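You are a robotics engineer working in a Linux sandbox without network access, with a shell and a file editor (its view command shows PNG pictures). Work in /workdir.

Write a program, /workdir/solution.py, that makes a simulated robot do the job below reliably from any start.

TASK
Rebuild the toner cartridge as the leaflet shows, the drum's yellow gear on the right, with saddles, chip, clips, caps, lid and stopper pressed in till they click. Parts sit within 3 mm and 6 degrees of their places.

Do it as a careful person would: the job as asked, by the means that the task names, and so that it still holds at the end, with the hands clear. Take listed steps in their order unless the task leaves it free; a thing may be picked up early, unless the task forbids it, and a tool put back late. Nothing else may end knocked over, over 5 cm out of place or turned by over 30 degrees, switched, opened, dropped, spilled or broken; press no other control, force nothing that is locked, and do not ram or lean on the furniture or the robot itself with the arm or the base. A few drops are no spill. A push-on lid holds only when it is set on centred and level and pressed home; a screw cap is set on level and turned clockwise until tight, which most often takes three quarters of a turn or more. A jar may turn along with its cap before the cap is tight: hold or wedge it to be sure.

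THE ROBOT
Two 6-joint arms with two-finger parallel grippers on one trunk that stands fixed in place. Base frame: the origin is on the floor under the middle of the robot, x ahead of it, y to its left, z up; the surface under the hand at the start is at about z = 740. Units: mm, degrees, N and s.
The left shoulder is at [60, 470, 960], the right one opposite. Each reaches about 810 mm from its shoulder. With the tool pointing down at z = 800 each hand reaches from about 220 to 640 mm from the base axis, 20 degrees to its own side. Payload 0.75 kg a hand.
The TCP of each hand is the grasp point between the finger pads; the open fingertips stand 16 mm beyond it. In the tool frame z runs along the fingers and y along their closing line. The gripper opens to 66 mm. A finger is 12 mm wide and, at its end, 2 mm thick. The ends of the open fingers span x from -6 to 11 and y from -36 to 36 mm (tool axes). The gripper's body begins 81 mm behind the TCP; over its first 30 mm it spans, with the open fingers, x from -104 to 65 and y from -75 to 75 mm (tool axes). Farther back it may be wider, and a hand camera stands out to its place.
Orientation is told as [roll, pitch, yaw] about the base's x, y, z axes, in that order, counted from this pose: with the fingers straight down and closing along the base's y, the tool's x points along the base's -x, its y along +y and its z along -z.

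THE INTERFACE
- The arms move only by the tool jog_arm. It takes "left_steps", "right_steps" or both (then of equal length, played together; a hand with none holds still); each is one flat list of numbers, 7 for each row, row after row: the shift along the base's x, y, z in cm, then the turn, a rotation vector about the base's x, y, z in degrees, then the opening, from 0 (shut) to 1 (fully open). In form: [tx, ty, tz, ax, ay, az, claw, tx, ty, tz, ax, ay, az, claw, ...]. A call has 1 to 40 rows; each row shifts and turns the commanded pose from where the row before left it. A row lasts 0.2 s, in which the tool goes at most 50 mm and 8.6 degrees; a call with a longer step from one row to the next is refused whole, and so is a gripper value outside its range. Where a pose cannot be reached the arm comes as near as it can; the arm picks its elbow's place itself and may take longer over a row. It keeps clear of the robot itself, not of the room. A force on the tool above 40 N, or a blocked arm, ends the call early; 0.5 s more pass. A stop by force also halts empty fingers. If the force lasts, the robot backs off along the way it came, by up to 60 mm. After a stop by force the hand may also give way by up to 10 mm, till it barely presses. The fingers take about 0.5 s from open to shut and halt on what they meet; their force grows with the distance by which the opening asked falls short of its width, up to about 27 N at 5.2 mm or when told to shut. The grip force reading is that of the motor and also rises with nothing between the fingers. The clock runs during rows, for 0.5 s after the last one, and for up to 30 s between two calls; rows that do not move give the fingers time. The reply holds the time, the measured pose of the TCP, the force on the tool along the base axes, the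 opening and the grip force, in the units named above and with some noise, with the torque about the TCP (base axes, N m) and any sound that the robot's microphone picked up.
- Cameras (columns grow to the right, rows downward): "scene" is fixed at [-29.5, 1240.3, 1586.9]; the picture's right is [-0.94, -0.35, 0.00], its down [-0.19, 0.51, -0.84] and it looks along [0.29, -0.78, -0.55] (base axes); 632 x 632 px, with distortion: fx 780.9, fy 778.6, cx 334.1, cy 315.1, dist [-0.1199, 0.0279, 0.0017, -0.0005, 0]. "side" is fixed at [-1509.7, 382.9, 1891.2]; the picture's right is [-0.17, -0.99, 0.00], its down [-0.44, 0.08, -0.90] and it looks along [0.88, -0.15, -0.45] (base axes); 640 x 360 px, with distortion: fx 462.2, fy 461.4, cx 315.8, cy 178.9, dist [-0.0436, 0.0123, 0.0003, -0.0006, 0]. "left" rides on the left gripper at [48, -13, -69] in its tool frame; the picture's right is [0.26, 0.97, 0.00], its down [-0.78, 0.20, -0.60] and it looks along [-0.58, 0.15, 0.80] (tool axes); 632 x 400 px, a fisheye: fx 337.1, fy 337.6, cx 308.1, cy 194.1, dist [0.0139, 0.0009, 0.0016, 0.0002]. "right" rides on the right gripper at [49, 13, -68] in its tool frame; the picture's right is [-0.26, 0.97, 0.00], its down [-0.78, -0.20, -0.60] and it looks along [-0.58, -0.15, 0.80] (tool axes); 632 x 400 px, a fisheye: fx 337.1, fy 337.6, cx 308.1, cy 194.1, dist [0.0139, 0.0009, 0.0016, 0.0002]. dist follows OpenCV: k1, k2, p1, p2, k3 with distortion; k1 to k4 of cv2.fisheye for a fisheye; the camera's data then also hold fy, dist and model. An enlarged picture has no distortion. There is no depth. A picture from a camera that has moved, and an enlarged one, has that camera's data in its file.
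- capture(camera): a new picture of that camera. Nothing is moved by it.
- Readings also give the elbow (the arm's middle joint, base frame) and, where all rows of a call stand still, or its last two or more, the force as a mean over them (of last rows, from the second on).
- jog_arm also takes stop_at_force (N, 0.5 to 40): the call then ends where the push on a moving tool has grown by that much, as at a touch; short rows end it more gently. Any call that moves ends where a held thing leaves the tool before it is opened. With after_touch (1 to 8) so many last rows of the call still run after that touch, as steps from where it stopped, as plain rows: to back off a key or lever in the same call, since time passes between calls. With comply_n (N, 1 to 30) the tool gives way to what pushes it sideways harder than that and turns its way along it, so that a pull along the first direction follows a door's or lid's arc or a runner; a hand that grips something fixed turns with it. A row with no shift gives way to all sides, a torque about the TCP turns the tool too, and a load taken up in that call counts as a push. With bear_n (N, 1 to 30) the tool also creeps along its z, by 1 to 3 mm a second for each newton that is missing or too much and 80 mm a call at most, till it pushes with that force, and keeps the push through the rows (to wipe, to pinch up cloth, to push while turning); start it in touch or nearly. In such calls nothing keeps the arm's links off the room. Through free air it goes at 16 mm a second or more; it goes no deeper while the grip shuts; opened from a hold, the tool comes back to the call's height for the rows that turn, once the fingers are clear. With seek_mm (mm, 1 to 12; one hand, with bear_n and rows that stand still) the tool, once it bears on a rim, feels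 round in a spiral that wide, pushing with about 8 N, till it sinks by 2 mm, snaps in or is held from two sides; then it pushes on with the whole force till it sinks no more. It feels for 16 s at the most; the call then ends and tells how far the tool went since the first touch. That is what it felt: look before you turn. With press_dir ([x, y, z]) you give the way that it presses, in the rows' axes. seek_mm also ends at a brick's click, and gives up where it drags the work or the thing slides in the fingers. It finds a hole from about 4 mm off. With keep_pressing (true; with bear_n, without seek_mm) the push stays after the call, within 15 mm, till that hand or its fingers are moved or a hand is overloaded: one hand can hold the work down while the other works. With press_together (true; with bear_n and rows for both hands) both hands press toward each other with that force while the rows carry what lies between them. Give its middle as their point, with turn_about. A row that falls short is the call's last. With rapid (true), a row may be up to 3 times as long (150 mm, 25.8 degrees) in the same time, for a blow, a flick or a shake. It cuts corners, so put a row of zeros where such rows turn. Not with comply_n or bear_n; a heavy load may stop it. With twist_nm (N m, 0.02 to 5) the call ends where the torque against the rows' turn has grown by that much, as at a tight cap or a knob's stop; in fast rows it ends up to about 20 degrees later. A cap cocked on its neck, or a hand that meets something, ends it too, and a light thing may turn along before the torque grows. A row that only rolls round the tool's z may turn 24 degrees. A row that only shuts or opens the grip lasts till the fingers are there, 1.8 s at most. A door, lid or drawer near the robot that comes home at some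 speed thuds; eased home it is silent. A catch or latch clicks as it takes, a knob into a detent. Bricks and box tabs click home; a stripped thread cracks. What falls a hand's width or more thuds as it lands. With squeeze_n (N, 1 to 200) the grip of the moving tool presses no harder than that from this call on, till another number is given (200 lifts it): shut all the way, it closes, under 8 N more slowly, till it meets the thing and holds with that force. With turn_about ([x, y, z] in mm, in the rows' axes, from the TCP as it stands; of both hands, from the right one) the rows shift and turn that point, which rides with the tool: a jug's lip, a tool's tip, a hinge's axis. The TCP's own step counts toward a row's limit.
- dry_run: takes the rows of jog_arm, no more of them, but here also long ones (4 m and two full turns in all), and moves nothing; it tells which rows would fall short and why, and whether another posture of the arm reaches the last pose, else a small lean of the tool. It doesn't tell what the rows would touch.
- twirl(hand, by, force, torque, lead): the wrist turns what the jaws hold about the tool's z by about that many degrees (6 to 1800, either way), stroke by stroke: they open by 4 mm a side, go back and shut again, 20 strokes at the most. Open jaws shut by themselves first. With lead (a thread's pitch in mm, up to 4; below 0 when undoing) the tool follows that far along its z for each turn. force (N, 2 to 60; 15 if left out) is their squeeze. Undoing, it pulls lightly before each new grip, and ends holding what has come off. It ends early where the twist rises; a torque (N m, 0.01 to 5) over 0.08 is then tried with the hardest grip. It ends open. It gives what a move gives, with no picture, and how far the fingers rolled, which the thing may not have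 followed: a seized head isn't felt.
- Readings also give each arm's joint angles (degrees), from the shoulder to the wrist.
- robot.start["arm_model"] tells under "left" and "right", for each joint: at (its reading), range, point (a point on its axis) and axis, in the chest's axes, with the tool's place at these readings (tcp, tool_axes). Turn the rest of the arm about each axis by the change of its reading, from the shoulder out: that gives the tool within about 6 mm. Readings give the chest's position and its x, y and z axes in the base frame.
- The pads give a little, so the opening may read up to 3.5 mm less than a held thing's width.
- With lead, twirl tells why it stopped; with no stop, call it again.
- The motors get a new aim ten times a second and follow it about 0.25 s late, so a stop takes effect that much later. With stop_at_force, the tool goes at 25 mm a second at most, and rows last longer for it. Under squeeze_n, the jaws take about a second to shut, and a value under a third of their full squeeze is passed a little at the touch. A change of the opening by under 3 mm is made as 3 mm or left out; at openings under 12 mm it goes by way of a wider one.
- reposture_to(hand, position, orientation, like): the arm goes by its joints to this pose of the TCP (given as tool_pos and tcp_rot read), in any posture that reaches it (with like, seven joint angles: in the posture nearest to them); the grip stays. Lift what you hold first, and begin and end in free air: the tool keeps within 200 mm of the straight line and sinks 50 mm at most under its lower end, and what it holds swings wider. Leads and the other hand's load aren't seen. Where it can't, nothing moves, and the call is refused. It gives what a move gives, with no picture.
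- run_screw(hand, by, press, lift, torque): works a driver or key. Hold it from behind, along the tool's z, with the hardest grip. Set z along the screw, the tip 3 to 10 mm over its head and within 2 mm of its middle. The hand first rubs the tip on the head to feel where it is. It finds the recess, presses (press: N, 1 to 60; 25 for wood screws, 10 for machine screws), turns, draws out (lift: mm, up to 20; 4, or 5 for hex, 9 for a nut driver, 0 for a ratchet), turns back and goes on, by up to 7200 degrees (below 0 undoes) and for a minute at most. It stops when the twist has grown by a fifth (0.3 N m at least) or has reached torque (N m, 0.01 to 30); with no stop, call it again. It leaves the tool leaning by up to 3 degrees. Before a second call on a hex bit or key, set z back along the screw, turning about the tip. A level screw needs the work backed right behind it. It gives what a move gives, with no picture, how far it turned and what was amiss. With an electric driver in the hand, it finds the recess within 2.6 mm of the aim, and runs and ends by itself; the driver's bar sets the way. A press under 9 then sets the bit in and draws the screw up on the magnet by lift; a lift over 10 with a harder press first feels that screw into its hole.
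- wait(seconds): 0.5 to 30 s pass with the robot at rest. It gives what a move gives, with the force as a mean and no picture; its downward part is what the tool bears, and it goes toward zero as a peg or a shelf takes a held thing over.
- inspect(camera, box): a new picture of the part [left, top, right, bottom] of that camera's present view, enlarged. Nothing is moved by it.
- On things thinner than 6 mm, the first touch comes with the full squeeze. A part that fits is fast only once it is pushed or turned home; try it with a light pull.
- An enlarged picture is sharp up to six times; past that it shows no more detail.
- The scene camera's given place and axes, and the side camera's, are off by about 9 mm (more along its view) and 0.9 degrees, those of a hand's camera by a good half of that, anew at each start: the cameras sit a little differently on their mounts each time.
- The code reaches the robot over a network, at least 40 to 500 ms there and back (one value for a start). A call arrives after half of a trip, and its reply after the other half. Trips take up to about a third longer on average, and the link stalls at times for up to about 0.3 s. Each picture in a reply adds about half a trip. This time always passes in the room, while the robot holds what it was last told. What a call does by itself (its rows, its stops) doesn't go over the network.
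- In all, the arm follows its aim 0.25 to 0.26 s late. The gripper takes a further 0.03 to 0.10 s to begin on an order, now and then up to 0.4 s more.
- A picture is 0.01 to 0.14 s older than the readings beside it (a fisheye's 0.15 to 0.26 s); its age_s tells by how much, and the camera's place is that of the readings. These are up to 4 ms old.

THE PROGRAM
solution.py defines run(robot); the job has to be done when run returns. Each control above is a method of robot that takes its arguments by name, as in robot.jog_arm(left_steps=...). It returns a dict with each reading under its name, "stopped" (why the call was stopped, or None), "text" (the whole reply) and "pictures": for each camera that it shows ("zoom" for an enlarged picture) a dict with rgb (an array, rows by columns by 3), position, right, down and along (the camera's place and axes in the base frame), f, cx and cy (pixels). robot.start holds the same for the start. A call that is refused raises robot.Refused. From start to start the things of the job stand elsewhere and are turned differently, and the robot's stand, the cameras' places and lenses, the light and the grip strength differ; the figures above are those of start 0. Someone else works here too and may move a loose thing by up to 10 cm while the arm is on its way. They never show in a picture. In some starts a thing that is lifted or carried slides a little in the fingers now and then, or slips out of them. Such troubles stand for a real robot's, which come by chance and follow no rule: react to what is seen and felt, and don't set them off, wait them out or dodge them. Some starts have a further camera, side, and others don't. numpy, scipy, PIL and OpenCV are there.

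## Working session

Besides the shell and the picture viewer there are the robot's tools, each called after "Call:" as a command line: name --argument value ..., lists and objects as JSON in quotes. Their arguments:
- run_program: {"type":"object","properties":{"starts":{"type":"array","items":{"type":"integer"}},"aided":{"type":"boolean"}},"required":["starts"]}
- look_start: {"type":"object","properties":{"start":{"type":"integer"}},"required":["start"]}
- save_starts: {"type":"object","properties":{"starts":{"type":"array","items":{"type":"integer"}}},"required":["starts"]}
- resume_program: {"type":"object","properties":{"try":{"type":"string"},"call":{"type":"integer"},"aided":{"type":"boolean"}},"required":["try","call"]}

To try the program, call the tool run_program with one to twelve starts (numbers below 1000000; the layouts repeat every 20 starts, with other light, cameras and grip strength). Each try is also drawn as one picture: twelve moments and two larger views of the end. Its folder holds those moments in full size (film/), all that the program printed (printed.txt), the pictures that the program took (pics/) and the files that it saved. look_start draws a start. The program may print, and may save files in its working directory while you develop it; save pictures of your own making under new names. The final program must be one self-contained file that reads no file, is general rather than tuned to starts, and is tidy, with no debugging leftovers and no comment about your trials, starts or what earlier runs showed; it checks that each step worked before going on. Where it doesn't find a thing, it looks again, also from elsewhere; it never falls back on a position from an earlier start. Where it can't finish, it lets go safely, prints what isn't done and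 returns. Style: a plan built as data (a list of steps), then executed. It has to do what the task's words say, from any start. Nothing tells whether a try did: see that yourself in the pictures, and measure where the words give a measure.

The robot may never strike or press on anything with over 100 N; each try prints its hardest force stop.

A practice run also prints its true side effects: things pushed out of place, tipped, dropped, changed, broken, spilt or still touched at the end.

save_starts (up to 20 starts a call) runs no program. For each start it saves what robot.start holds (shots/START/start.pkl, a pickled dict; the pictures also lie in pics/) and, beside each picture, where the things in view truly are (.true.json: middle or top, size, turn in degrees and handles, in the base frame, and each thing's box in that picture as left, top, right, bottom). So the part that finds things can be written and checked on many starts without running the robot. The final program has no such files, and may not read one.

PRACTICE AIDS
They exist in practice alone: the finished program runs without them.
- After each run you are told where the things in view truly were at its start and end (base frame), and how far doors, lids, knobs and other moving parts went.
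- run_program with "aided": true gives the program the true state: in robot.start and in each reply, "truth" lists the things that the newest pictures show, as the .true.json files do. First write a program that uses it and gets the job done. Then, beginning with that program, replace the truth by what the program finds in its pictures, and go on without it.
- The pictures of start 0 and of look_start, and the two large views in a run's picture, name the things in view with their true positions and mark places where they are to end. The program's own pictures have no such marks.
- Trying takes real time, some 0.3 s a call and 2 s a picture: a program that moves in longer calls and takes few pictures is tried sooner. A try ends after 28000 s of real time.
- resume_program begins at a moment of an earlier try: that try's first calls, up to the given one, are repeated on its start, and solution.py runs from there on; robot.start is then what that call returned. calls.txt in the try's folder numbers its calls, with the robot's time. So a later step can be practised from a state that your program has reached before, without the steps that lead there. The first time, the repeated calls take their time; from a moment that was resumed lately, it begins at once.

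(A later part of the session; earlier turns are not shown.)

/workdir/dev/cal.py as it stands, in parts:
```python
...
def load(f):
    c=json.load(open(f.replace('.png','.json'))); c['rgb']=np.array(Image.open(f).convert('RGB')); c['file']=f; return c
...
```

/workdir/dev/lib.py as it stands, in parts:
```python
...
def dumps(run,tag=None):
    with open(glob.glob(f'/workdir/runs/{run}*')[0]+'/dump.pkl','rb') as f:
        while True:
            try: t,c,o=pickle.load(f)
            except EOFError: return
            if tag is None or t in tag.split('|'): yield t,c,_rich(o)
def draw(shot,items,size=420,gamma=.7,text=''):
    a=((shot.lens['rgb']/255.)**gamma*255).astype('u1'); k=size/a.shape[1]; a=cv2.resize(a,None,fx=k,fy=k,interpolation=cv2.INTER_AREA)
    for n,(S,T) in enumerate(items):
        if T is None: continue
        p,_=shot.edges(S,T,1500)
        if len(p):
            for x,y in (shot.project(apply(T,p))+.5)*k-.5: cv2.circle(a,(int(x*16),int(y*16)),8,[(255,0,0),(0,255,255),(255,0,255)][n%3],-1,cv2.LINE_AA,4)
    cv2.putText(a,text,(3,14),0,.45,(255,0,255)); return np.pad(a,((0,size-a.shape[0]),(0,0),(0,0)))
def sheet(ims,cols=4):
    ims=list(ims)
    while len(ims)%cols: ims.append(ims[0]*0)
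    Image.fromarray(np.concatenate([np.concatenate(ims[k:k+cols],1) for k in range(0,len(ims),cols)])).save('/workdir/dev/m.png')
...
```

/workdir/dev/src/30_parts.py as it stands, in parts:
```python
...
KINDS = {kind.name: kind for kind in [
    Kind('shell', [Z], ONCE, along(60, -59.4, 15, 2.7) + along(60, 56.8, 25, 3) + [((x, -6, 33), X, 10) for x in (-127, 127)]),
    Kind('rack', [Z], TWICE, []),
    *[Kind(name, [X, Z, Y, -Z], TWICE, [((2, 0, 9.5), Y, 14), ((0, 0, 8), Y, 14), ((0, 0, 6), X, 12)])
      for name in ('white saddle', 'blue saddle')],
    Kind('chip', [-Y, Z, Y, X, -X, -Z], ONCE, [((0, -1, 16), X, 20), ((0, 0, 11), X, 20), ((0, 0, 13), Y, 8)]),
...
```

```bash
cd /workdir; cat dev/lib.py; cat dev/ed.py; ls runs/023_start16; cat runs/023_start16/printed.txt | head -50
```

```text
import glob as _g, os as _o
for _f in sorted(_g.glob('/workdir/dev/src/*.py')): exec(compile(open(_f).read(),_f,'exec'))
import json,pickle,glob,time,sys
from PIL import Image, ImageDraw
np.set_printoptions(precision=2,suppress=True,linewidth=170)
def LOG(*a): print(*[round(float(x),2) if isinstance(x,(float,np.floating)) else x for x in a])
def survey_shots(run): return [Shot(l,c,[Body(FINGER,p,m) for p,m in sc]) for l,c,sc in pickle.load(open(f'/workdir/runs/{run}/survey.pkl','rb'))]
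def truth(start): return json.load(open(f'/workdir/shots/{start%20}/pics/000_scene.true.json'))['things']
def mosaic(shots,h=742,res=2.0):
    g=np.mgrid[850:150:-res,700:-700:-res]; P=np.c_[g.reshape(2,-1).T,np.full(g[0].size,h)]; acc=0;W=1e-9
    for s in shots:
        w=(s.sees(P)*(300/np.linalg.norm(P-s.eye,axis=1))**16).reshape(g[0].shape)[...,None]
        acc=acc+w*cv2.remap(s.lens['rgb'],s.project(P).reshape(*g[0].shape,2).astype('f4'),None,1); W=W+w
    return (acc/W).astype('u1')
def DUMP(*a): pass
def _rich(o):
    if isinstance(o,dict) and o.get('shot'):
        return Shot({k:(cv2.imdecode(v,1) if k=='rgb' else v) for k,v in o['lens'].items()},o['camera'],[Body(KINDS[n].solid if n in KINDS else globals()[n],p,m) for n,p,m in o['screens']])
    return [_rich(x) for x in o] if isinstance(o,list) else o
def dumps(run,tag=None):
    with open(glob.glob(f'/workdir/runs/{run}*')[0]+'/dump.pkl','rb') as f:
        while True:
            try: t,c,o=pickle.load(f)
            except EOFError: return
            if tag is None or t in tag.split('|'): yield t,c,_rich(o)
def draw(shot,items,size=420,gamma=.7,text=''):
    a=((shot.lens['rgb']/255.)**gamma*255).astype('u1'); k=size/a.shape[1]; a=cv2.resize(a,None,fx=k,fy=k,interpolation=cv2.INTER_AREA)
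    for n,(S,T) in enumerate(items):
        if T is None: continue
        p,_=shot.edges(S,T,1500)
        if len(p):
            for x,y in (shot.project(apply(T,p))+.5)*k-.5: cv2.circle(a,(int(x*16),int(y*16)),8,[(255,0,0),(0,255,255),(255,0,255)][n%3],-1,cv2.LINE_AA,4)
    cv2.putText(a,text,(3,14),0,.45,(255,0,255)); return np.pad(a,((0,size-a.shape[0]),(0,0),(0,0)))
def sheet(ims,cols=4):
    ims=list(ims)
    while len(ims)%cols: ims.append(ims[0]*0)
    Image.fromarray(np.concatenate([np.concatenate(ims[k:k+cols],1) for k in range(0,len(ims),cols)])).save('/workdir/dev/m.png')
NAME={'cartridge shell':'shell','toner auger':'auger','imaging drum':'drum','drum wiper':'wiper','drum cover':'cover','white roller saddle':'white saddle','blue roller saddle':'blue saddle','wiper clip':'clip','bearing cap':'cap','counter chip':'chip','hopper lid':'lid','hopper stopper':'stopper'}
def sub(f,a,b):
    f=glob.glob('/workdir/dev/src/'+f+'*')[0]; s=open(f).read(); assert s.count(a)==1,(f,a,s.count(a)); open(f,'w').write(s.replace(a,b))
import glob
def _f(f): return glob.glob('/workdir/dev/src/'+f+'*')[0]
def sub(f,a,b):
    f=_f(f); s=open(f).read(); assert s.count(a)==1,(f,a,s.count(a)); open(f,'w').write(s.replace(a,b))
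def redef(f,name,text):
    """replace the def/class called name (with its body) by text"""
    import re
    f=_f(f); L=open(f).read().split('\n'); idx=[i for i,l in enumerate(L) if re.match(r'\s*(def|class) '+name+r'\b',l)]; assert len(idx)==1,(name,idx)
    i=idx[0]; ind=len(L[i])-len(L[i].lstrip()); j=i+1
    while j<len(L) and (not L[j].strip() or len(L[j])-len(L[j].lstrip())>ind): j+=1
    while not L[j-1].strip(): j-=1
    new=text.strip('\n').split('\n') if text.strip() else []
    open(f,'w').write('\n'.join(L[:i]+new+L[j+(0 if new else 1):]))
calls.txt
dump.pkl
film
film.png
log.txt
pics
printed.txt
solution.py
state0073.pkl
state0142.pkl
state0199.pkl
state0257.pkl
~~~~~~~~~~^^^^^^^^^^^^
  File "solution.py", line 1398, in watch
    seen = [self.shell_seen(shot) for shot in shots]
            ~~~~~~~~~~~~~~~^^^^^^
  File "solution.py", line 1391, in shell_seen
    raise Trouble('the shell is not where it was')
<run_path>.Trouble: the shell is not where it was
```

View /workdir/runs/023_start16/film.png

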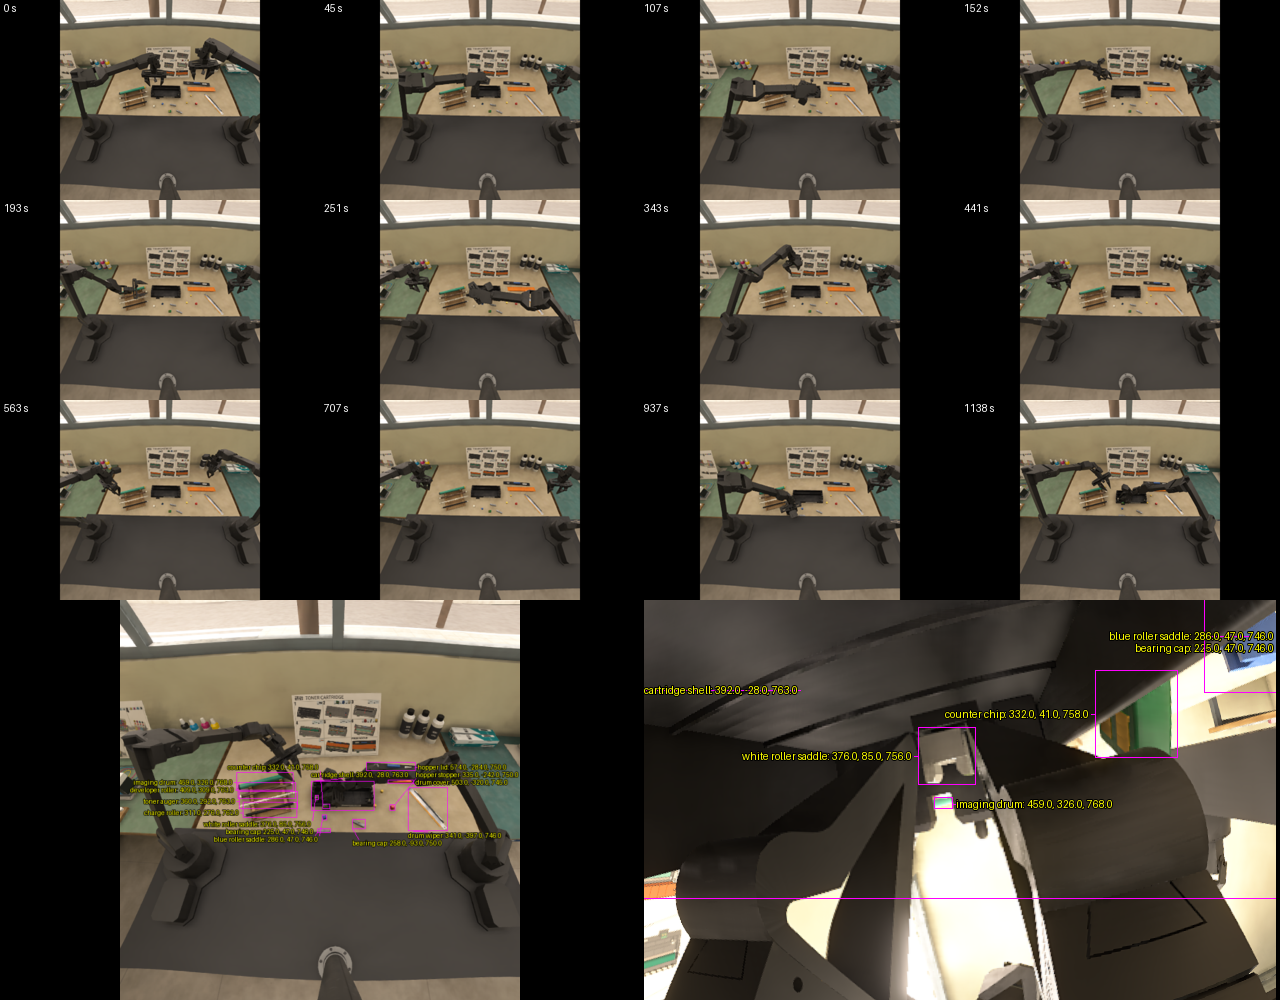

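```bash
cd /workdir; export OMP_NUM_THREADS=1 OPENBLAS_NUM_THREADS=1; cat > dev/vd.py <<'E'
exec(open('/workdir/dev/lib.py').read())
run,tags,lo,hi=sys.argv[1],sys.argv[2],int(sys.argv[3]),int(sys.argv[4])
ims=[]
for t,c,o in dumps(run,tags):
    if lo<=c<=hi:
        for it in (o if isinstance(o[0],list) else [o]):
            n,shot,a,b=it[:4]
            ims.append(draw(shot,[(KINDS[n].solid,b)] if len(sys.argv)<6 else [],text='%d %s %s'%(c,t,n)))
sheet(ims[:16])
E
python3 dev/vd.py 023_start16 'shell' 234 300
```

```text
(no output)
```

View /workdir/dev/m.png

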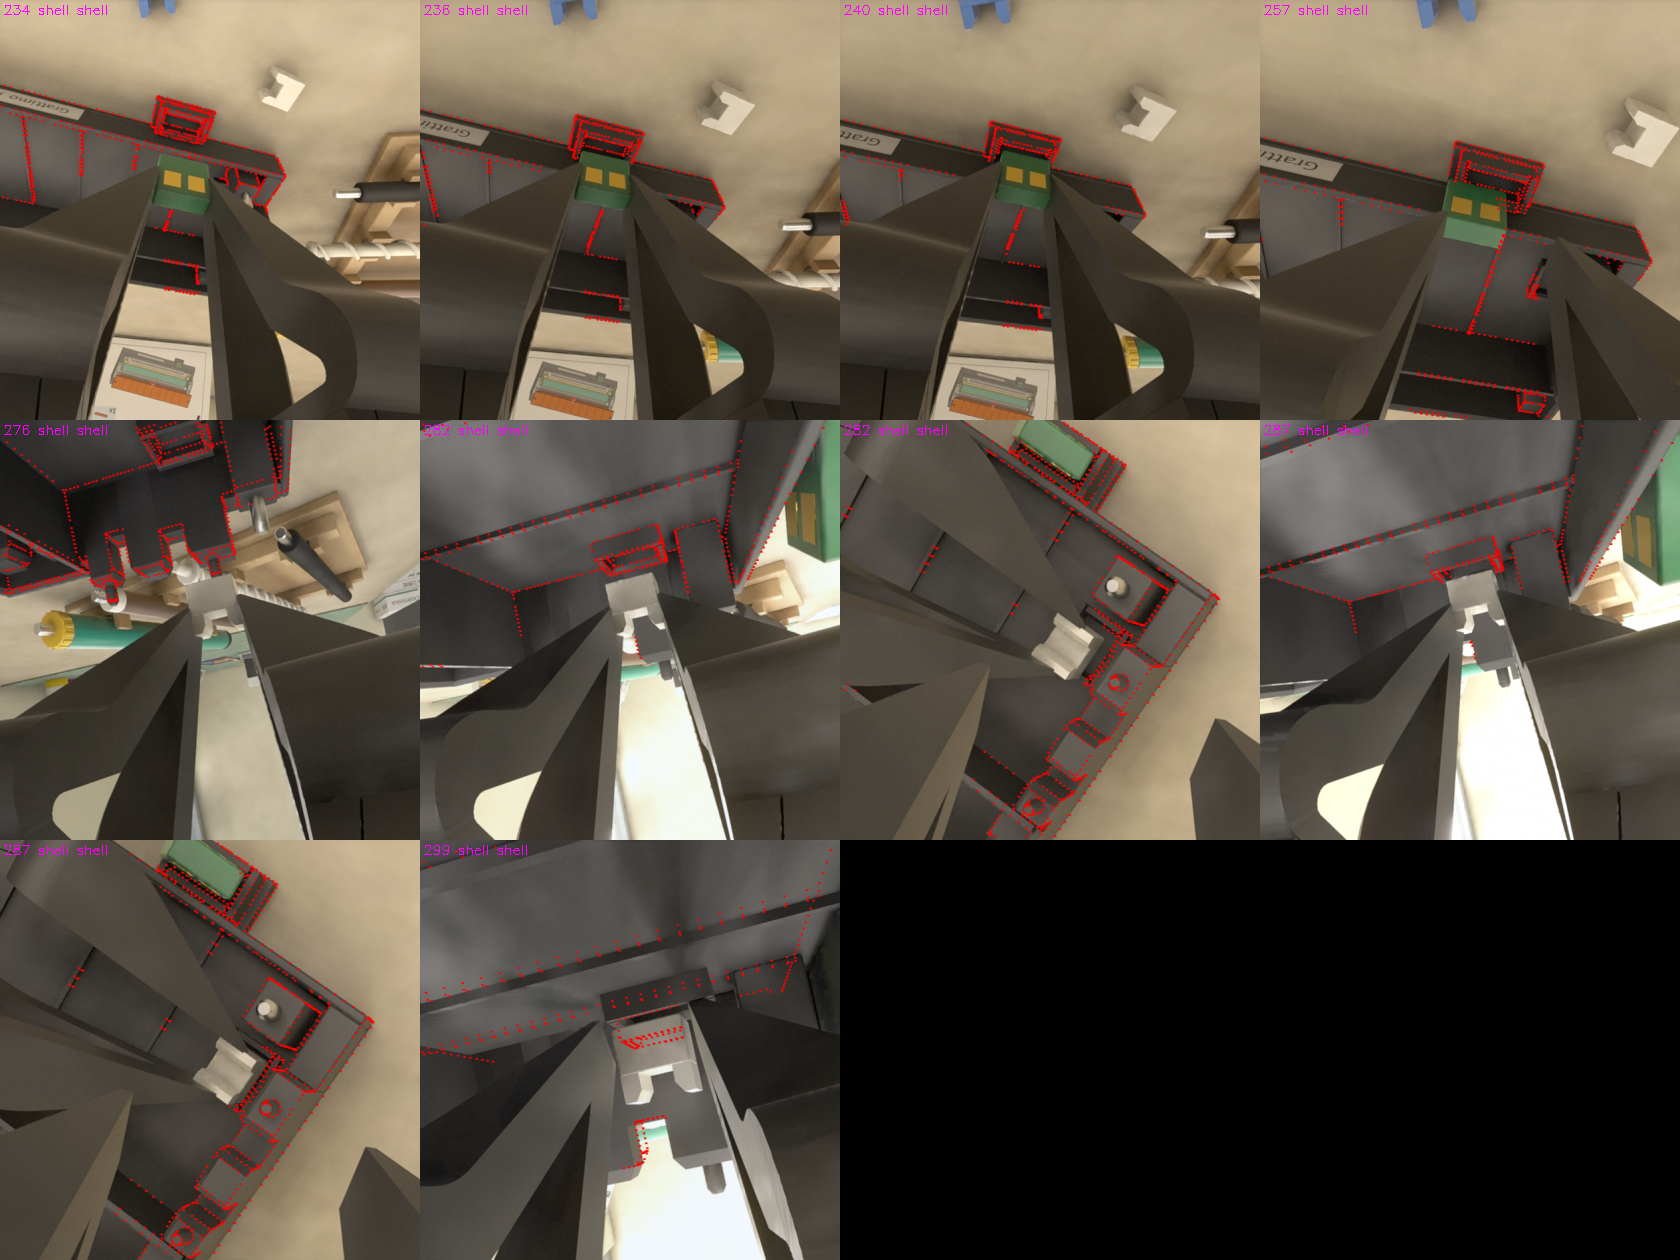

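```bash
cd /workdir; ls runs | tr '\n' ' '; for f in dev/t1.py dev/t2.py dev/t3.py dev/t4.py dev/t5.py dev/t6.py dev/t7.py; do echo "== $f"; cat $f | cut -c1-220; done; cat dev/build.sh
```

```text
002_start1 003_start0 004_start0 005_start0 006_start0 007_start16 008_start16 009_start16 010_start16 011_start16 011_start3 011_start5 012_start16 012_start3 012_start5 013_start16 014_start16 015_start16 016_start16 017_start16 018_start16 019_start16 020_start20 020_start22 020_start23 020_start27 020_start30 020_start31 020_start34 020_start38 021_start22 021_start34 021_start38 022_start16 022_start22 022_start34 023_start16 023_start22 023_start34 == dev/t1.py
def run(robot):
    b=Bot(robot); idx=[]; log=open('log.txt','w')
    def own(h,tag):
        for g in (1,0.6,0.3,0):
            b.move(h,*b.cmd[h],claw=g); b.move(h,*b.cmd[h]); b.cap(h); robot.inspect(camera=h,box=[158,30,458,330]); idx.append('own%s %.1f'%(h,b.last[h+'_finger_gap']))
    visit(b,'right',np.array([330,-250,900.]),rpy2R([0,0,0])); visit(b,'left',np.array([330,250,900.]),rpy2R([0,25,0]))
    own('left',''); own('right','')
    b.move('left',*b.cmd['left'],claw=1); b.move('right',*b.cmd['right'],claw=0.45)
    P=np.array([380,-130,880.])
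    r=viewpose2('left',P+[0,0,50],dirn(-90,8),300,800); visit(b,'left',r[1],r[2])
    for rpy in ((0,0,0),(0,0,90),(0,0,-90),(0,0,45),(0,0,180),(60,0,0),(60,0,20)):
        R=rpy2R(rpy); visit(b,'right',P,R); robot.wait(seconds=0.5); log.write(b.last['text']+'\n')
        pic=b.cap('left'); b.zoom('left',pic,P-R[:,2]*70,150); idx.append('far %s'%(rpy,)); b.zoom('left',pic,P-R[:,2]*25,65); idx.append('near %s'%(rpy,))
    json.dump(idx,open('index.json','w'))
== dev/t2.py
def run(robot):
    b=Bot(robot); rng=np.random.default_rng(robot.start['left_joint angles'][0].__hash__()%1000); data=[]
    sh=thing(robot.start,'cartridge shell'); X=np.array(sh['centre'],float)
    park={'left':np.array([280,430,980.]),'right':np.array([280,-430,980.])}
    visit(b,'right',park['right'],rpy2R([0,0,0]))
    for h in('left','right'):
        c,A=CAM[h]; qs=[]
        while len(qs)<14:
            p=np.array([rng.uniform(280,580),X[1]-SIDE[h]*rng.uniform(-120,260),rng.uniform(840,930)])
            a=rng.uniform(0,2*np.pi); R=Rot.from_rotvec(np.radians(rng.uniform(0,42))*np.array([np.cos(a),np.sin(a),0])).as_matrix()@rpy2R([0,0,rng.uniform(-180,180)])
            q=ok(h,p,R,815); B=p+BODY@R.T
            if q is None or q[2]<40 or abs(q[5])>150 or q[4]>112 or B[:,0].max()>600 or B[:,0].min()<200: continue
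            v=A@(R.T@(X-p)-c)
            if np.linalg.norm(v)>300 or v[2]<0 or not -0.45<v[1]/v[2]<0.05 or abs(v[0]/v[2])>0.4: continue
            qs.append(q)
        qs.sort(key=lambda q:q[5])
        for q in qs:
            p,R=fk(h,q); visit(b,h,p,R)
            for k in range(2):
                s=rng.choice([-1.,1.],6) if k==0 else -s
                w=np.array([1.5,2.8,2.8,2,2.5,2])*s
                jmove(b,h,[q-w,q-w,q-w,q-w,q-w*0.75,q-w*0.5,q-w*0.25,q]); q0=j6(b.last[h+'_joint angles'])
                b.last=robot.wait(seconds=1.0); q1=j6(b.last[h+'_joint angles'])
                pic=b.cap(h); z=b.zoom(h,pic,X,190)
                data.append(dict(h=h,cmd=q,s=s,q0=q0,q1=q1,pos=b.last[h+'_tool_pos'],rot=b.last[h+'_tcp_rot'],force=b.last[h+'_contact_force'],text=b.last['text']))
        visit(b,h,park[h],rpy2R([0,0,0]))
    pickle.dump((sh,data),open('data.pkl','wb'))
== dev/t3.py
import pickle
def run(robot):
    np.set_printoptions(precision=2,suppress=True,linewidth=170)
    rng=np.random.default_rng(1); down=turn(Y*180); data=[]
    l=Arm(robot,'left'); l.follow(l.sweep(l.angles,l.solve(shift(280,470,980)@down)))
    a=Arm(robot,'right')
    for k in range(14):
        while True:
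            T=shift(rng.uniform(260,400),rng.uniform(-200,50),rng.uniform(840,860))@turn(np.r_[rng.uniform(-25,25,2),0])@turn(Z*rng.uniform(-120,120))@down
            if a.strain(T)<1.5: break
        up=shift(0,0,40)@T; rec=[]
        a.follow(a.sweep(a.angles,a.solve(up))+a.line(up,T))
        for i in range(5):
            rec.append(np.r_[step_between(T,a.tool),a.angles-a.solve(T)])
            if i<4: a.follow(a.sweep(a.angles,a.solve(T),pace=2))
        G=a.tool; a.note(robot.wait(seconds=8)); rec.append(np.r_[step_between(G,a.tool),a.angles-a.solve(G)])
        G=shift(0,0,-6)@a.tool; a.follow(a.line(a.tool,G,pace=2)); rec.append(np.r_[step_between(G,a.tool),a.angles-a.solve(G)])
        G=shift(0,0,-6)@a.tool; a.follow(a.line(a.tool,G,pace=2)); rec.append(np.r_[step_between(G,a.tool),a.angles-a.solve(G)])
        data.append(rec)
    d=np.array(data); pickle.dump(d,open('data.pkl','wb'))
    print(np.sqrt((d**2).mean(0))); print(d.mean(0)[[0,5,6,7]])
== dev/t4.py
import pickle
def run(robot):
    down=turn(Y*180); data=[]
    l=Arm(robot,'left'); l.follow(l.sweep(l.angles,l.solve(shift(280,470,980)@down)))
    a=Arm(robot,'right'); T=shift(340,-30,860)@turn(X*10)@turn(Z*-40)@down
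    a.follow(a.sweep(a.angles,a.solve(shift(0,0,60)@T))+a.line(shift(0,0,60)@T,T)); cmd=a.reading+SAG; q0=a.reading.copy(); c0=cmd.copy()
    def to(q,rest=2,n=1):
        nonlocal cmd
        A=[a.forward(cmd+(q-cmd)*k/n) for k in range(n+1)]
        s=a.play([step_between(u,v) for u,v in zip(A,A[1:])]+[np.zeros(6)]*rest); cmd=q
        data.append(np.r_[cmd-c0,a.reading-q0])
    e=np.eye(6)
    for k in range(16): to(cmd+0.1*e[4])
    for k in range(16): to(cmd-0.1*e[4],n=4)
    for k in range(16): to(cmd+0.1*e[3])
    for k in range(16): to(cmd+0.15*e[2])
    for k in range(16): to(cmd+(1.2*(-1)**k)*e[1])
    for k in range(16): to(cmd+(1.2*(-1)**k)*e[1],n=6)
    pickle.dump(data,open('data.pkl','wb'))
== dev/t5.py
CAL={'left':([-0.59,0.05,0.01,1.27,0.38,-1.4],[8.09,-3.74,-3.03]),'right':([0.67,1.05,-1.06,-3.,1.24,-3.14],[1.35,2.57,-9.86])}
def run(robot):
    b=Bot(robot); h='right'; index=[]
    visit(b,'left',np.array([280,470,980.]),rpy2R([0,0,0]))
    for name,c,yaw,L in (('wiper',(341,-397,746),29,112),('cover',(503,-320,746),-90,122),('lid',(574,-284,752),87,110)):
        ax=rz(yaw)[:,0]
        for s,half in ((-1,65),(0,65),(1,65),(0,195)):
            X=np.array(c)+ax*L*s
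            for az,el in (((0,88),(90,50),(-90,50),(90,25),(-90,25),(0,30),(180,30)) if s else ((0,88),(90,45),(-90,45))):
                r=viewpose2(h,X,dirn(yaw+az,el),(150 if el>40 else 190) if half<100 else 260,790)
                if r is None: continue
                visit(b,h,r[1],r[2]); robot.wait(seconds=0.5); pic=b.cap(h)
                p,R=b.pose(h); pt,Rt=fk(h,ik(h,p,R)+CAL[h][0]); Xr=p+R@(Rt.T@(X-pt)-CAL[h][1])
                b.zoom(h,pic,Xr,half); index.append(f'{name} {s} {az} {el} {half}')
    json.dump(index,open('index.json','w'))
== dev/t6.py
def LOG(*a):
    with open('log.txt','a') as f: print(*[round(float(x),2) if isinstance(x,(float,np.floating)) else x for x in a],file=f)
import pickle,time,traceback
np.set_printoptions(precision=2,suppress=True,linewidth=200)
def run(robot):
    t=time.process_time()
    r=Senses(robot,[])
    try:
        r.calibrate()
        for a in r.arms: LOG(a.hand,a.offset,step_between(a.mount,r.errors[a][1])); a.mount=r.errors[a][1]
        LOG('shell',r.shell.middle,heading(r.shell.pose[:,0]),time.process_time()-t)
        shots=[]
        for a in r.arms:
            shots+=r.overview(a,[(x,-y*a.side) for x,y in ((300,90),(500,110),(600,380),(330,420))]); r.park(a)
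        pickle.dump([(s.lens,s.camera,[(b.pose,b.margin) for b in s.screens[:2]]) for s in shots],open('survey.pkl','wb'))
    except Exception: LOG(traceback.format_exc()); print(traceback.format_exc()[-600:])
    LOG('cpu',time.process_time()-t)
== dev/t7.py
def run(robot):
    t=time.process_time()
    names=['white saddle','blue saddle','chip','charge roller','developer roller','drum','auger','lid','wiper','stopper','cap','cap','clip','clip','cover']
    r=Senses(Counted(robot),[Part(n) for n in names])
    try:
        r.calibrate(); r.survey()
        LOG('missing',[p.kind.name for p in r.parts if p.pose is None])
        arm=r.arms[0]; r.park(r.arms[1]); k=1 if r.shell.pose[0,1]>0 else -1
        best=None
        for lean in (25,35,45):
          for flip in (0,180):
            G=shift(-30*k,-59.4 if k>0 else 56.8,12 if k>0 else 22)@turn(Y*(180-k*lean))@turn(Z*flip)@shift(-3,0,-16); T=r.shell.pose@G; c=arm.strain(T)+arm.strain(shift(0,0,50)@T)+flip/1000
            if (best is None or c<best[0]) and not touches(arm.bodies(arm.solve(T),16),r.obstacles(),0.5): best=(c,T)
        T=best[1]; arm.opening=16; r.travel(arm,shift(0,0,50)@T); r.drive(arm,arm.line(arm.tool,T)); arm.opening=0; arm.play([np.zeros(6)]*5); LOG(arm.reply['text'])
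        r.drive(arm,arm.line(arm.tool,shift(-62,0,0)@T,6)); LOG(arm.reply['text'])
        arm.opening=16; arm.play([np.zeros(6)]*5); r.drive(arm,arm.line(arm.tool,shift(0,0,60)@arm.tool))
    except Exception: LOG(traceback.format_exc()); print(traceback.format_exc()[-600:])
    LOG('cpu',time.process_time()-t)
#!/bin/bash
# build.sh [extra files]: concatenates the sources into solution.py
cd /workdir; python3 - "$@" <<'PY'
import glob,sys
open('solution.py','w').write('\n\n\n'.join(open(f).read().strip('\n') for f in sorted(glob.glob('dev/src/*.py'))+sys.argv[1:])+'\n')
PY
python3 -m py_compile solution.py && wc -l solution.py; rm -rf __pycache__
```

```bash
cd /workdir; sed -n 244,258p runs/023_start16/calls.txt | cut -c1-300; cat dev/fkin3.py dev/fkin4.py | cut -c1-200
```

```text
244 982.0 s jog_arm
245 984.1 s jog_arm
246 985.9 s jog_arm
247 987.7 s jog_arm
248 989.6 s jog_arm
249 991.4 s jog_arm
250 993.2 s jog_arm
251 995.7 s jog_arm
252 998.1 s jog_arm
253 1000.5 s jog_arm
254 1002.4 s jog_arm
255 1005.4 s jog_arm
256 1008.5 s jog_arm
257 1008.8 s inspect
258 1020.7 s jog_arm
exec(open('/workdir/dev/fkin2.py').read().split("if __name__")[0])
for run,(sh,data) in D.items():
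    for h in('left','right'):
        ds=[d for d in data if d['h']==h]
        M=np.array([d['mount'][0] for d in ds]); Rs=np.array([rpy2R(d['rot']) for d in ds])
        A=np.concatenate([np.c_[np.eye(3),R.T] for R in Rs]); x=np.linalg.lstsq(A,M.ravel(),rcond=None)[0]
        print(run,h,'mount/base',x,'res',(A@x-M.ravel()).reshape(-1,3).std(0),'pair',(M[::2]-M[1::2]).std(0)/1.41)
        s=np.array([d['s'] for d in ds]); T=np.array([torque(h,d['q1']) for d in ds])
        def f(x):
            o=[]
            for d,t in zip(ds,T):
                p,R=fk(h,d['cmd']); q=ik(h,p+x[:3],R@Rot.from_rotvec(x[3:6],degrees=True).as_matrix())
                o.append(q-d['q1']-x[6:12]*d['s']-x[12:18]-x[18:24]*(t-T.mean(0)))
            return np.r_[np.ravel(o),x[12:24]*0.02]
        r=least_squares(f,np.zeros(24)); x=r.x
        print('   off',x[:6],'half',x[6:12],'\n   centre',x[12:18],'slope',x[18:],'res',r.fun[:-12].reshape(-1,6).std(0))
exec(open('/workdir/dev/fkin2.py').read().split("if __name__")[0])
MOUNT={h:(np.array([47.8,12.67*SIDE[h],-69.45]),Rot.from_matrix(np.array([d['mount'][1] for d in D['012_start3'][1] if d['h']==h])).mean().as_matrix()) for h in SIDE}
def rv(x): return Rot.from_rotvec(x,degrees=True).as_matrix()
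def model(run,h,feats,show=False):
    sh,data=D[run]; ds=[d for d in data if d['h']==h and d['q'][0]>0.57]
    Q=np.array([ik(h,np.array(d['pos']),rpy2R(d['rot'])) for d in ds])
    for q,d in zip(Q,ds):
        if d['q1'][4]<0: q[:]=d['q1']
    T=np.array([torque(h,q) for q in Q]); s=np.array([d['s'] for d in ds])
    F=[(n,j,fn(Q,T,s)[:,j]) for n,js,fn in feats for j in js]
    def f(x):
        Ro=rz(sh['yaw']+x[14]); to=np.array(sh['centre'][:2]+[740.])+Ro@[0,9.5,0]+[x[12],x[13],x[15]]; o=[]
        dq=np.tile(x[:6],(len(ds),1))
        for k,(n,j,v) in enumerate(F): dq[:,j]+=x[16+k]*v
        for d,q in zip(ds,Q+dq):
            p,R=fk(h,q); c=p+R@(MOUNT[h][0]+x[6:9]); A=MOUNT[h][1]@rv(x[9:12]).T@R.T
            At=d['R']@Ro.T; ct=to+Ro@d['p']
            e=Rot.from_matrix(At.T@A).as_rotvec(degrees=True); tip=R@(np.array([0,0,16])-MOUNT[h][0])
            o.append(np.r_[ct+rv(e)@tip-c-tip,e*3])
        return np.r_[np.ravel(o),x[:6]*.2,x[6:9]*.1,x[9:12]*1,x[12:16]*[2,2,2,2],x[16:]*.1]
    r=least_squares(f,np.zeros(16+len(F)),loss='soft_l1'); x=r.x; E=r.fun[:6*len(ds)].reshape(-1,6)/[1,1,1,3,3,3]
    print(run,h,len(ds),'mad',1.48*np.median(np.abs(E),0),'off',x[:6],'mount',x[6:12],'shell',x[12:16]); print('      ',' '.join(f'{n}{j+1}={v:.2f}' for (n,j,_),v in zip(F,x[16:])))
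    if show: print(np.c_[E,Q,T[:,3:]])
    return x,E,Q,T
if __name__=='__main__':
  for name,feats in (('offsets',[]),('sag',[('t',(1,2,3,4),lambda Q,T,s:T-T.mean(0))]),('sag+dir+play',[('t',(1,2,3,4),lambda Q,T,s:T-T.mean(0)),('s',range(6),lambda Q,T,s:s),('p',(3,4,5),lambda Q,T,s
    print(name)
    for run in D:
        for h in SIDE: model(run,h,feats)
```

```bash
cd /workdir; for r in runs/01[3-9]*; do echo $r $(ls $r | tr '\n' ' '); done; python3 - <<'E'
import pickle,numpy as np,glob
np.set_printoptions(precision=2,suppress=True,linewidth=170)
for f in sorted(glob.glob('/workdir/runs/01[3-9]*/data.pkl')):
    d=pickle.load(open(f,'rb')); 
    try: d=np.array(d,float)
    except Exception: continue
    print(f,d.shape)
    if d.shape==(96,12):
        print(d[:72]); 
E
```

```text
runs/013_start16 calls.txt film film.png log.txt pics printed.txt solution.py
runs/014_start16 calls.txt data.pkl film film.png pics printed.txt solution.py
runs/015_start16 calls.txt data.pkl film film.png pics printed.txt solution.py
runs/016_start16 calls.txt data.pkl film film.png pics printed.txt solution.py
runs/017_start16 calls.txt data.pkl film film.png pics printed.txt solution.py
runs/018_start16 calls.txt film film.png index.json pics printed.txt solution.py
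runs/019_start16 calls.txt film film.png log.txt pics printed.txt solution.py survey.pkl
/workdir/runs/014_start16/data.pkl (2, 57, 19)
/workdir/runs/016_start16/data.pkl (14, 8, 12)
/workdir/runs/017_start16/data.pkl (96, 12)
[[ 0.    0.    0.    0.    0.1   0.   -0.    0.02 -0.03 -0.1  -0.07 -0.06]
 [ 0.    0.    0.    0.    0.2   0.   -0.    0.02 -0.03 -0.1  -0.07 -0.06]
 [ 0.    0.    0.    0.    0.3   0.   -0.02  0.06 -0.04 -0.09  0.19 -0.09]
 [ 0.    0.    0.    0.    0.4   0.   -0.01  0.05 -0.03 -0.11  0.19  0.03]
 [ 0.    0.    0.    0.    0.5   0.   -0.01  0.05 -0.03 -0.11  0.19  0.03]
 [ 0.    0.    0.    0.    0.6   0.   -0.01  0.09 -0.1  -0.11  0.22  0.03]
 [ 0.    0.    0.    0.    0.7   0.    0.    0.05 -0.02 -0.09  0.58  0.03]
 [ 0.    0.    0.    0.    0.8   0.   -0.03  0.06 -0.04  0.03  0.58 -0.05]
 [ 0.    0.    0.    0.    0.9   0.   -0.04  0.05 -0.01  0.03  0.56 -0.06]
 [ 0.    0.    0.    0.    1.    0.   -0.04  0.03  0.04  0.03  0.53 -0.06]
 [ 0.    0.    0.    0.    1.1   0.   -0.03  0.05 -0.03  0.04  1.18 -0.05]
 [ 0.    0.    0.    0.    1.2   0.   -0.03  0.07 -0.08  0.04  1.21 -0.05]
 [ 0.    0.    0.    0.    1.3   0.   -0.04  0.08 -0.1   0.04  1.22 -0.06]
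 [ 0.    0.    0.    0.    1.4   0.   -0.04  0.07 -0.07  0.04  1.11 -0.06]
 [ 0.    0.    0.    0.    1.5   0.   -0.04  0.05 -0.02  0.04  1.07 -0.06]
 [ 0.    0.    0.    0.    1.6   0.   -0.07  0.03  0.08  0.17  1.39 -0.06]
 [ 0.    0.    0.    0.    1.5   0.   -0.08  0.07 -0.02  0.17  1.54 -0.06]
 [ 0.    0.    0.    0.    1.4   0.   -0.09  0.06 -0.03  0.16  1.37 -0.06]
 [ 0.    0.    0.    0.    1.3   0.   -0.11  0.11 -0.15  0.16  1.43 -0.07]
 [ 0.    0.    0.    0.    1.2   0.   -0.07  0.06 -0.14 -0.19  1.08  0.01]
 [ 0.    0.    0.    0.    1.1   0.   -0.08  0.07 -0.15 -0.19  1.09  0.01]
 [ 0.    0.    0.    0.    1.    0.   -0.08  0.07 -0.16 -0.19  1.11  0.01]
 [ 0.    0.    0.    0.    0.9   0.   -0.08  0.04 -0.15 -0.2   1.02  0.01]
 [ 0.    0.    0.    0.    0.8   0.   -0.06  0.08 -0.19 -0.19  0.93 -0.07]
 [ 0.    0.    0.    0.    0.7   0.   -0.06  0.13 -0.29 -0.19  0.99 -0.07]
 [ 0.    0.    0.    0.    0.6   0.   -0.09  0.12 -0.36 -0.2   0.87 -0.08]
 [ 0.    0.    0.    0.    0.5   0.   -0.07  0.12 -0.31 -0.21  0.51 -0.07]
 [ 0.    0.    0.    0.    0.4   0.   -0.12  0.1  -0.29 -0.1   0.22 -0.16]
 [ 0.    0.    0.    0.    0.3   0.   -0.12  0.12 -0.34 -0.1   0.25 -0.16]
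 [ 0.    0.    0.    0.    0.2   0.   -0.12  0.15 -0.42 -0.1   0.3  -0.15]
 [ 0.    0.    0.    0.    0.1   0.   -0.12  0.21 -0.53 -0.12 -0.05 -0.14]
 [ 0.    0.    0.    0.    0.    0.   -0.13  0.23 -0.54 -0.12 -0.06 -0.15]
 [ 0.    0.    0.    0.1   0.    0.   -0.13  0.29 -0.6  -0.11  0.04 -0.15]
 [ 0.    0.    0.    0.2   0.    0.   -0.13  0.32 -0.68 -0.12  0.08 -0.14]
 [ 0.    0.    0.    0.3   0.    0.   -0.13  0.28 -0.61 -0.12 -0.04 -0.14]
 [ 0.    0.    0.    0.4   0.    0.   -0.11  0.33 -0.68  0.31  0.04 -0.09]
 [ 0.    0.    0.    0.5   0.    0.   -0.11  0.29 -0.6   0.31 -0.1  -0.09]
 [ 0.    0.    0.    0.6   0.    0.   -0.11  0.32 -0.65  0.31 -0.08 -0.09]
 [ 0.    0.    0.    0.7   0.    0.   -0.1   0.34 -0.67  0.31 -0.08 -0.09]
 [ 0.    0.    0.    0.8   0.    0.   -0.14  0.4  -0.77  0.64 -0.06 -0.15]
 [ 0.    0.    0.    0.9   0.    0.   -0.13  0.43 -0.83  0.54 -0.01 -0.19]
 [ 0.    0.    0.    1.    0.    0.   -0.13  0.45 -0.88  0.54  0.01 -0.19]
 [ 0.    0.    0.    1.1   0.    0.   -0.17  0.44 -0.82  0.97 -0.27 -0.2 ]
 [ 0.    0.    0.    1.2   0.    0.   -0.17  0.45 -0.81  0.97 -0.28 -0.21]
 [ 0.    0.    0.    1.3   0.    0.   -0.17  0.45 -0.8   0.97 -0.3  -0.21]
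 [ 0.    0.    0.    1.4   0.    0.   -0.17  0.49 -0.84  0.97 -0.29 -0.21]
 [ 0.    0.    0.    1.5   0.    0.   -0.17  0.5  -0.84  0.97 -0.3  -0.21]
 [ 0.    0.    0.    1.6   0.    0.   -0.17  0.48 -0.78  0.98 -0.34 -0.22]
 [ 0.    0.    0.15  1.6   0.    0.   -0.14  0.51 -0.85  1.3   0.26 -0.12]
 [ 0.    0.    0.3   1.6   0.    0.   -0.13  0.52 -0.85  1.3   0.15 -0.11]
 [ 0.    0.    0.45  1.6   0.    0.   -0.17  0.51 -0.76  1.4  -0.14 -0.1 ]
 [ 0.    0.    0.6   1.6   0.    0.   -0.13  0.51 -0.29  1.45 -0.31 -0.15]
 [ 0.    0.    0.75  1.6   0.    0.   -0.12  0.5  -0.14  1.45 -0.47 -0.05]
 [ 0.    0.    0.9   1.6   0.    0.   -0.13  0.53 -0.15  1.25  0.14 -0.09]
 [ 0.    0.    1.05  1.6   0.    0.   -0.17  0.58 -0.24  1.37  0.07 -0.17]
 [ 0.    0.    1.2   1.6   0.    0.   -0.14  0.57  0.07  1.26 -0.24 -0.03]
 [ 0.    0.    1.35  1.6   0.    0.   -0.14  0.59  0.26  1.28 -0.34 -0.07]
 [ 0.    0.    1.5   1.6   0.    0.   -0.14  0.54  0.51  1.41 -0.36 -0.06]
 [ 0.    0.    1.65  1.6   0.    0.   -0.16  0.54  0.74  1.44 -0.38 -0.12]
 [ 0.    0.    1.8   1.6   0.    0.   -0.18  0.55  0.78  1.56 -0.32 -0.2 ]
 [ 0.    0.    1.95  1.6   0.    0.   -0.16  0.55  0.81  1.35  0.14 -0.09]
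 [ 0.    0.    2.1   1.6   0.    0.   -0.16  0.49  1.07  1.36 -0.16 -0.13]
 [ 0.    0.    2.25  1.6   0.    0.   -0.18  0.57  1.24  1.4  -0.11 -0.2 ]
 [ 0.    0.    2.4   1.6   0.    0.   -0.14  0.56  1.43  1.4  -0.2  -0.08]
 [ 0.    1.2   2.4   1.6   0.    0.   -0.18  1.13  1.42  1.46 -0.06 -0.13]
 [ 0.    0.    2.4   1.6   0.    0.   -0.18  1.11  1.53  1.48 -0.05 -0.14]
 [ 0.    1.2   2.4   1.6   0.    0.   -0.18  1.25  1.51  1.38 -0.05 -0.21]
 [ 0.    0.    2.4   1.6   0.    0.   -0.15  1.16  1.58  1.39  0.26 -0.19]
 [ 0.    1.2   2.4   1.6   0.    0.   -0.17  1.3   1.48  1.49  0.01 -0.16]
 [ 0.    0.    2.4   1.6   0.    0.   -0.21  1.31  1.43  1.73  0.05 -0.3 ]
 [ 0.    1.2   2.4   1.6   0.    0.   -0.18  1.39  1.58  1.52  0.13 -0.21]
 [ 0.    0.    2.4   1.6   0.    0.   -0.18  1.33  1.64  1.51 -0.17 -0.21]]
```

```bash
cd /workdir; python3 - <<'E'
import pickle,numpy as np,glob
np.set_printoptions(precision=2,suppress=True,linewidth=170)
d=pickle.load(open('/workdir/runs/016_start16/data.pkl','rb'))
print(np.sqrt((d**2).mean(0))); print(d.mean(0)[[0,5,6,7]])
d=pickle.load(open('/workdir/runs/014_start16/data.pkl','rb')); print(d[0,:12])
E
cat runs/015_start16/printed.txt | head -20; sed -n '/def run/,$p' runs/014_start16/solution.py | cut -c1-200; sed -n '/def run/,$p' runs/015_start16/solution.py | cut -c1-200
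```

```text
[[1.49 0.86 1.39 0.37 0.39 0.19 0.13 0.31 0.42 0.31 0.49 0.31]
 [0.85 0.87 1.47 0.21 0.2  0.14 0.07 0.17 0.21 0.19 0.31 0.19]
 [0.88 1.18 0.96 0.33 0.2  0.14 0.07 0.12 0.16 0.28 0.26 0.23]
 [0.49 0.99 1.26 0.18 0.19 0.21 0.08 0.13 0.22 0.17 0.22 0.27]
 [0.7  0.71 1.39 0.17 0.24 0.1  0.06 0.16 0.14 0.21 0.25 0.19]
 [0.46 0.45 0.52 0.12 0.12 0.06 0.03 0.04 0.1  0.09 0.11 0.08]
 [0.67 0.73 1.03 0.16 0.22 0.17 0.03 0.15 0.18 0.15 0.26 0.21]
 [0.62 1.06 0.99 0.21 0.15 0.1  0.02 0.17 0.27 0.12 0.28 0.13]]
[[ 0.09  0.46 -0.1   0.2  -0.07 -0.05 -0.   -0.07  0.07  0.13 -0.2  -0.04]
 [ 0.28  0.31  0.36  0.07 -0.08  0.01  0.01 -0.03 -0.04 -0.04 -0.04  0.02]
 [ 0.31  0.51  0.12  0.07 -0.05  0.07  0.    0.05 -0.09  0.   -0.06 -0.06]
 [-0.21 -0.59  0.51 -0.11  0.05  0.   -0.   -0.07  0.02 -0.02  0.17 -0.02]]
def run(robot):
    down=turn(Y*180); data=[]
    l=Arm(robot,'left'); l.follow(l.sweep(l.angles,l.solve(shift(280,470,980)@down)))
    a=Arm(robot,'right'); cmd=a.reading.copy()
    def to(q,rest=2,n=1):
        nonlocal cmd
        A=[a.forward(cmd+(q-cmd)*k/n) for k in range(n+1)]
        s=a.play([step_between(u,v) for u,v in zip(A,A[1:])]+[np.zeros(6)]*rest); cmd=q
        if s: print(s)
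    for T in (shift(340,-30,830)@turn(X*10)@turn(Z*-40)@down,shift(330,-300,830)@turn(Z*60)@down):
        q0=a.solve(T); to(q0+[0,-8,0,0,0,0],n=35); to(q0,n=10); rec=[]
        for k in [*range(1,12),*range(10,-12,-1),*range(-10,8)]:
            to(q0+k*np.array([.08,.16,.12,.08,.08,.08])); rec.append(np.r_[cmd-q0,a.reading-q0,j6(a.reply['right_joint angles'])-q0,a.reply['time_s']])
        for k in range(6):
            a.note(robot.wait(seconds=2)); rec.append(np.r_[cmd-q0,a.reading-q0,j6(a.reply['right_joint angles'])-q0,a.reply['time_s']])
        data.append(np.array(rec))
    pickle.dump(data,open('data.pkl','wb'))
def j6(a): return np.array([a[0],a[1],a[3],a[4],a[5],a[6]],float)
def run(robot):
    down=turn(Y*180); data=[]
    l=Arm(robot,'left'); l.follow(l.sweep(l.angles,l.solve(shift(280,470,980)@down)))
    a=Arm(robot,'right'); T=shift(340,-30,830)@turn(X*10)@turn(Z*-40)@down
    a.follow(a.sweep(a.angles,a.solve(shift(0,0,60)@T))+a.line(shift(0,0,60)@T,T))
    def series(name,rows,n,**k):
        rec=[]
        for i in range(n):
            a.play([np.array(r,float) for r in rows],**k); rec.append(np.r_[step_between(T,a.tool),a.reading-a.solve(T)])
        data.append((name,np.array(rec)))
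    z=[0]*6
    series('zero1',[z],8); series('zero4',[z]*4,8)
    series('down.5',[[0,0,-.5,0,0,0],z,z],20); series('up.5',[[0,0,.5,0,0,0]],30)
    series('x.3',[[.3,0,0,0,0,0],z,z],25); series('-x.3 slow',[[-.05,0,0,0,0,0]]*6,30)
    series('down2',[[0,0,-.5,0,0,0]]*4+[z,z],15)
    pickle.dump(data,open('data.pkl','wb'))Traceback (most recent call last):
  File "<stdin>", line 5, in <module>
TypeError: list indices must be integers or slices, not tuple
```

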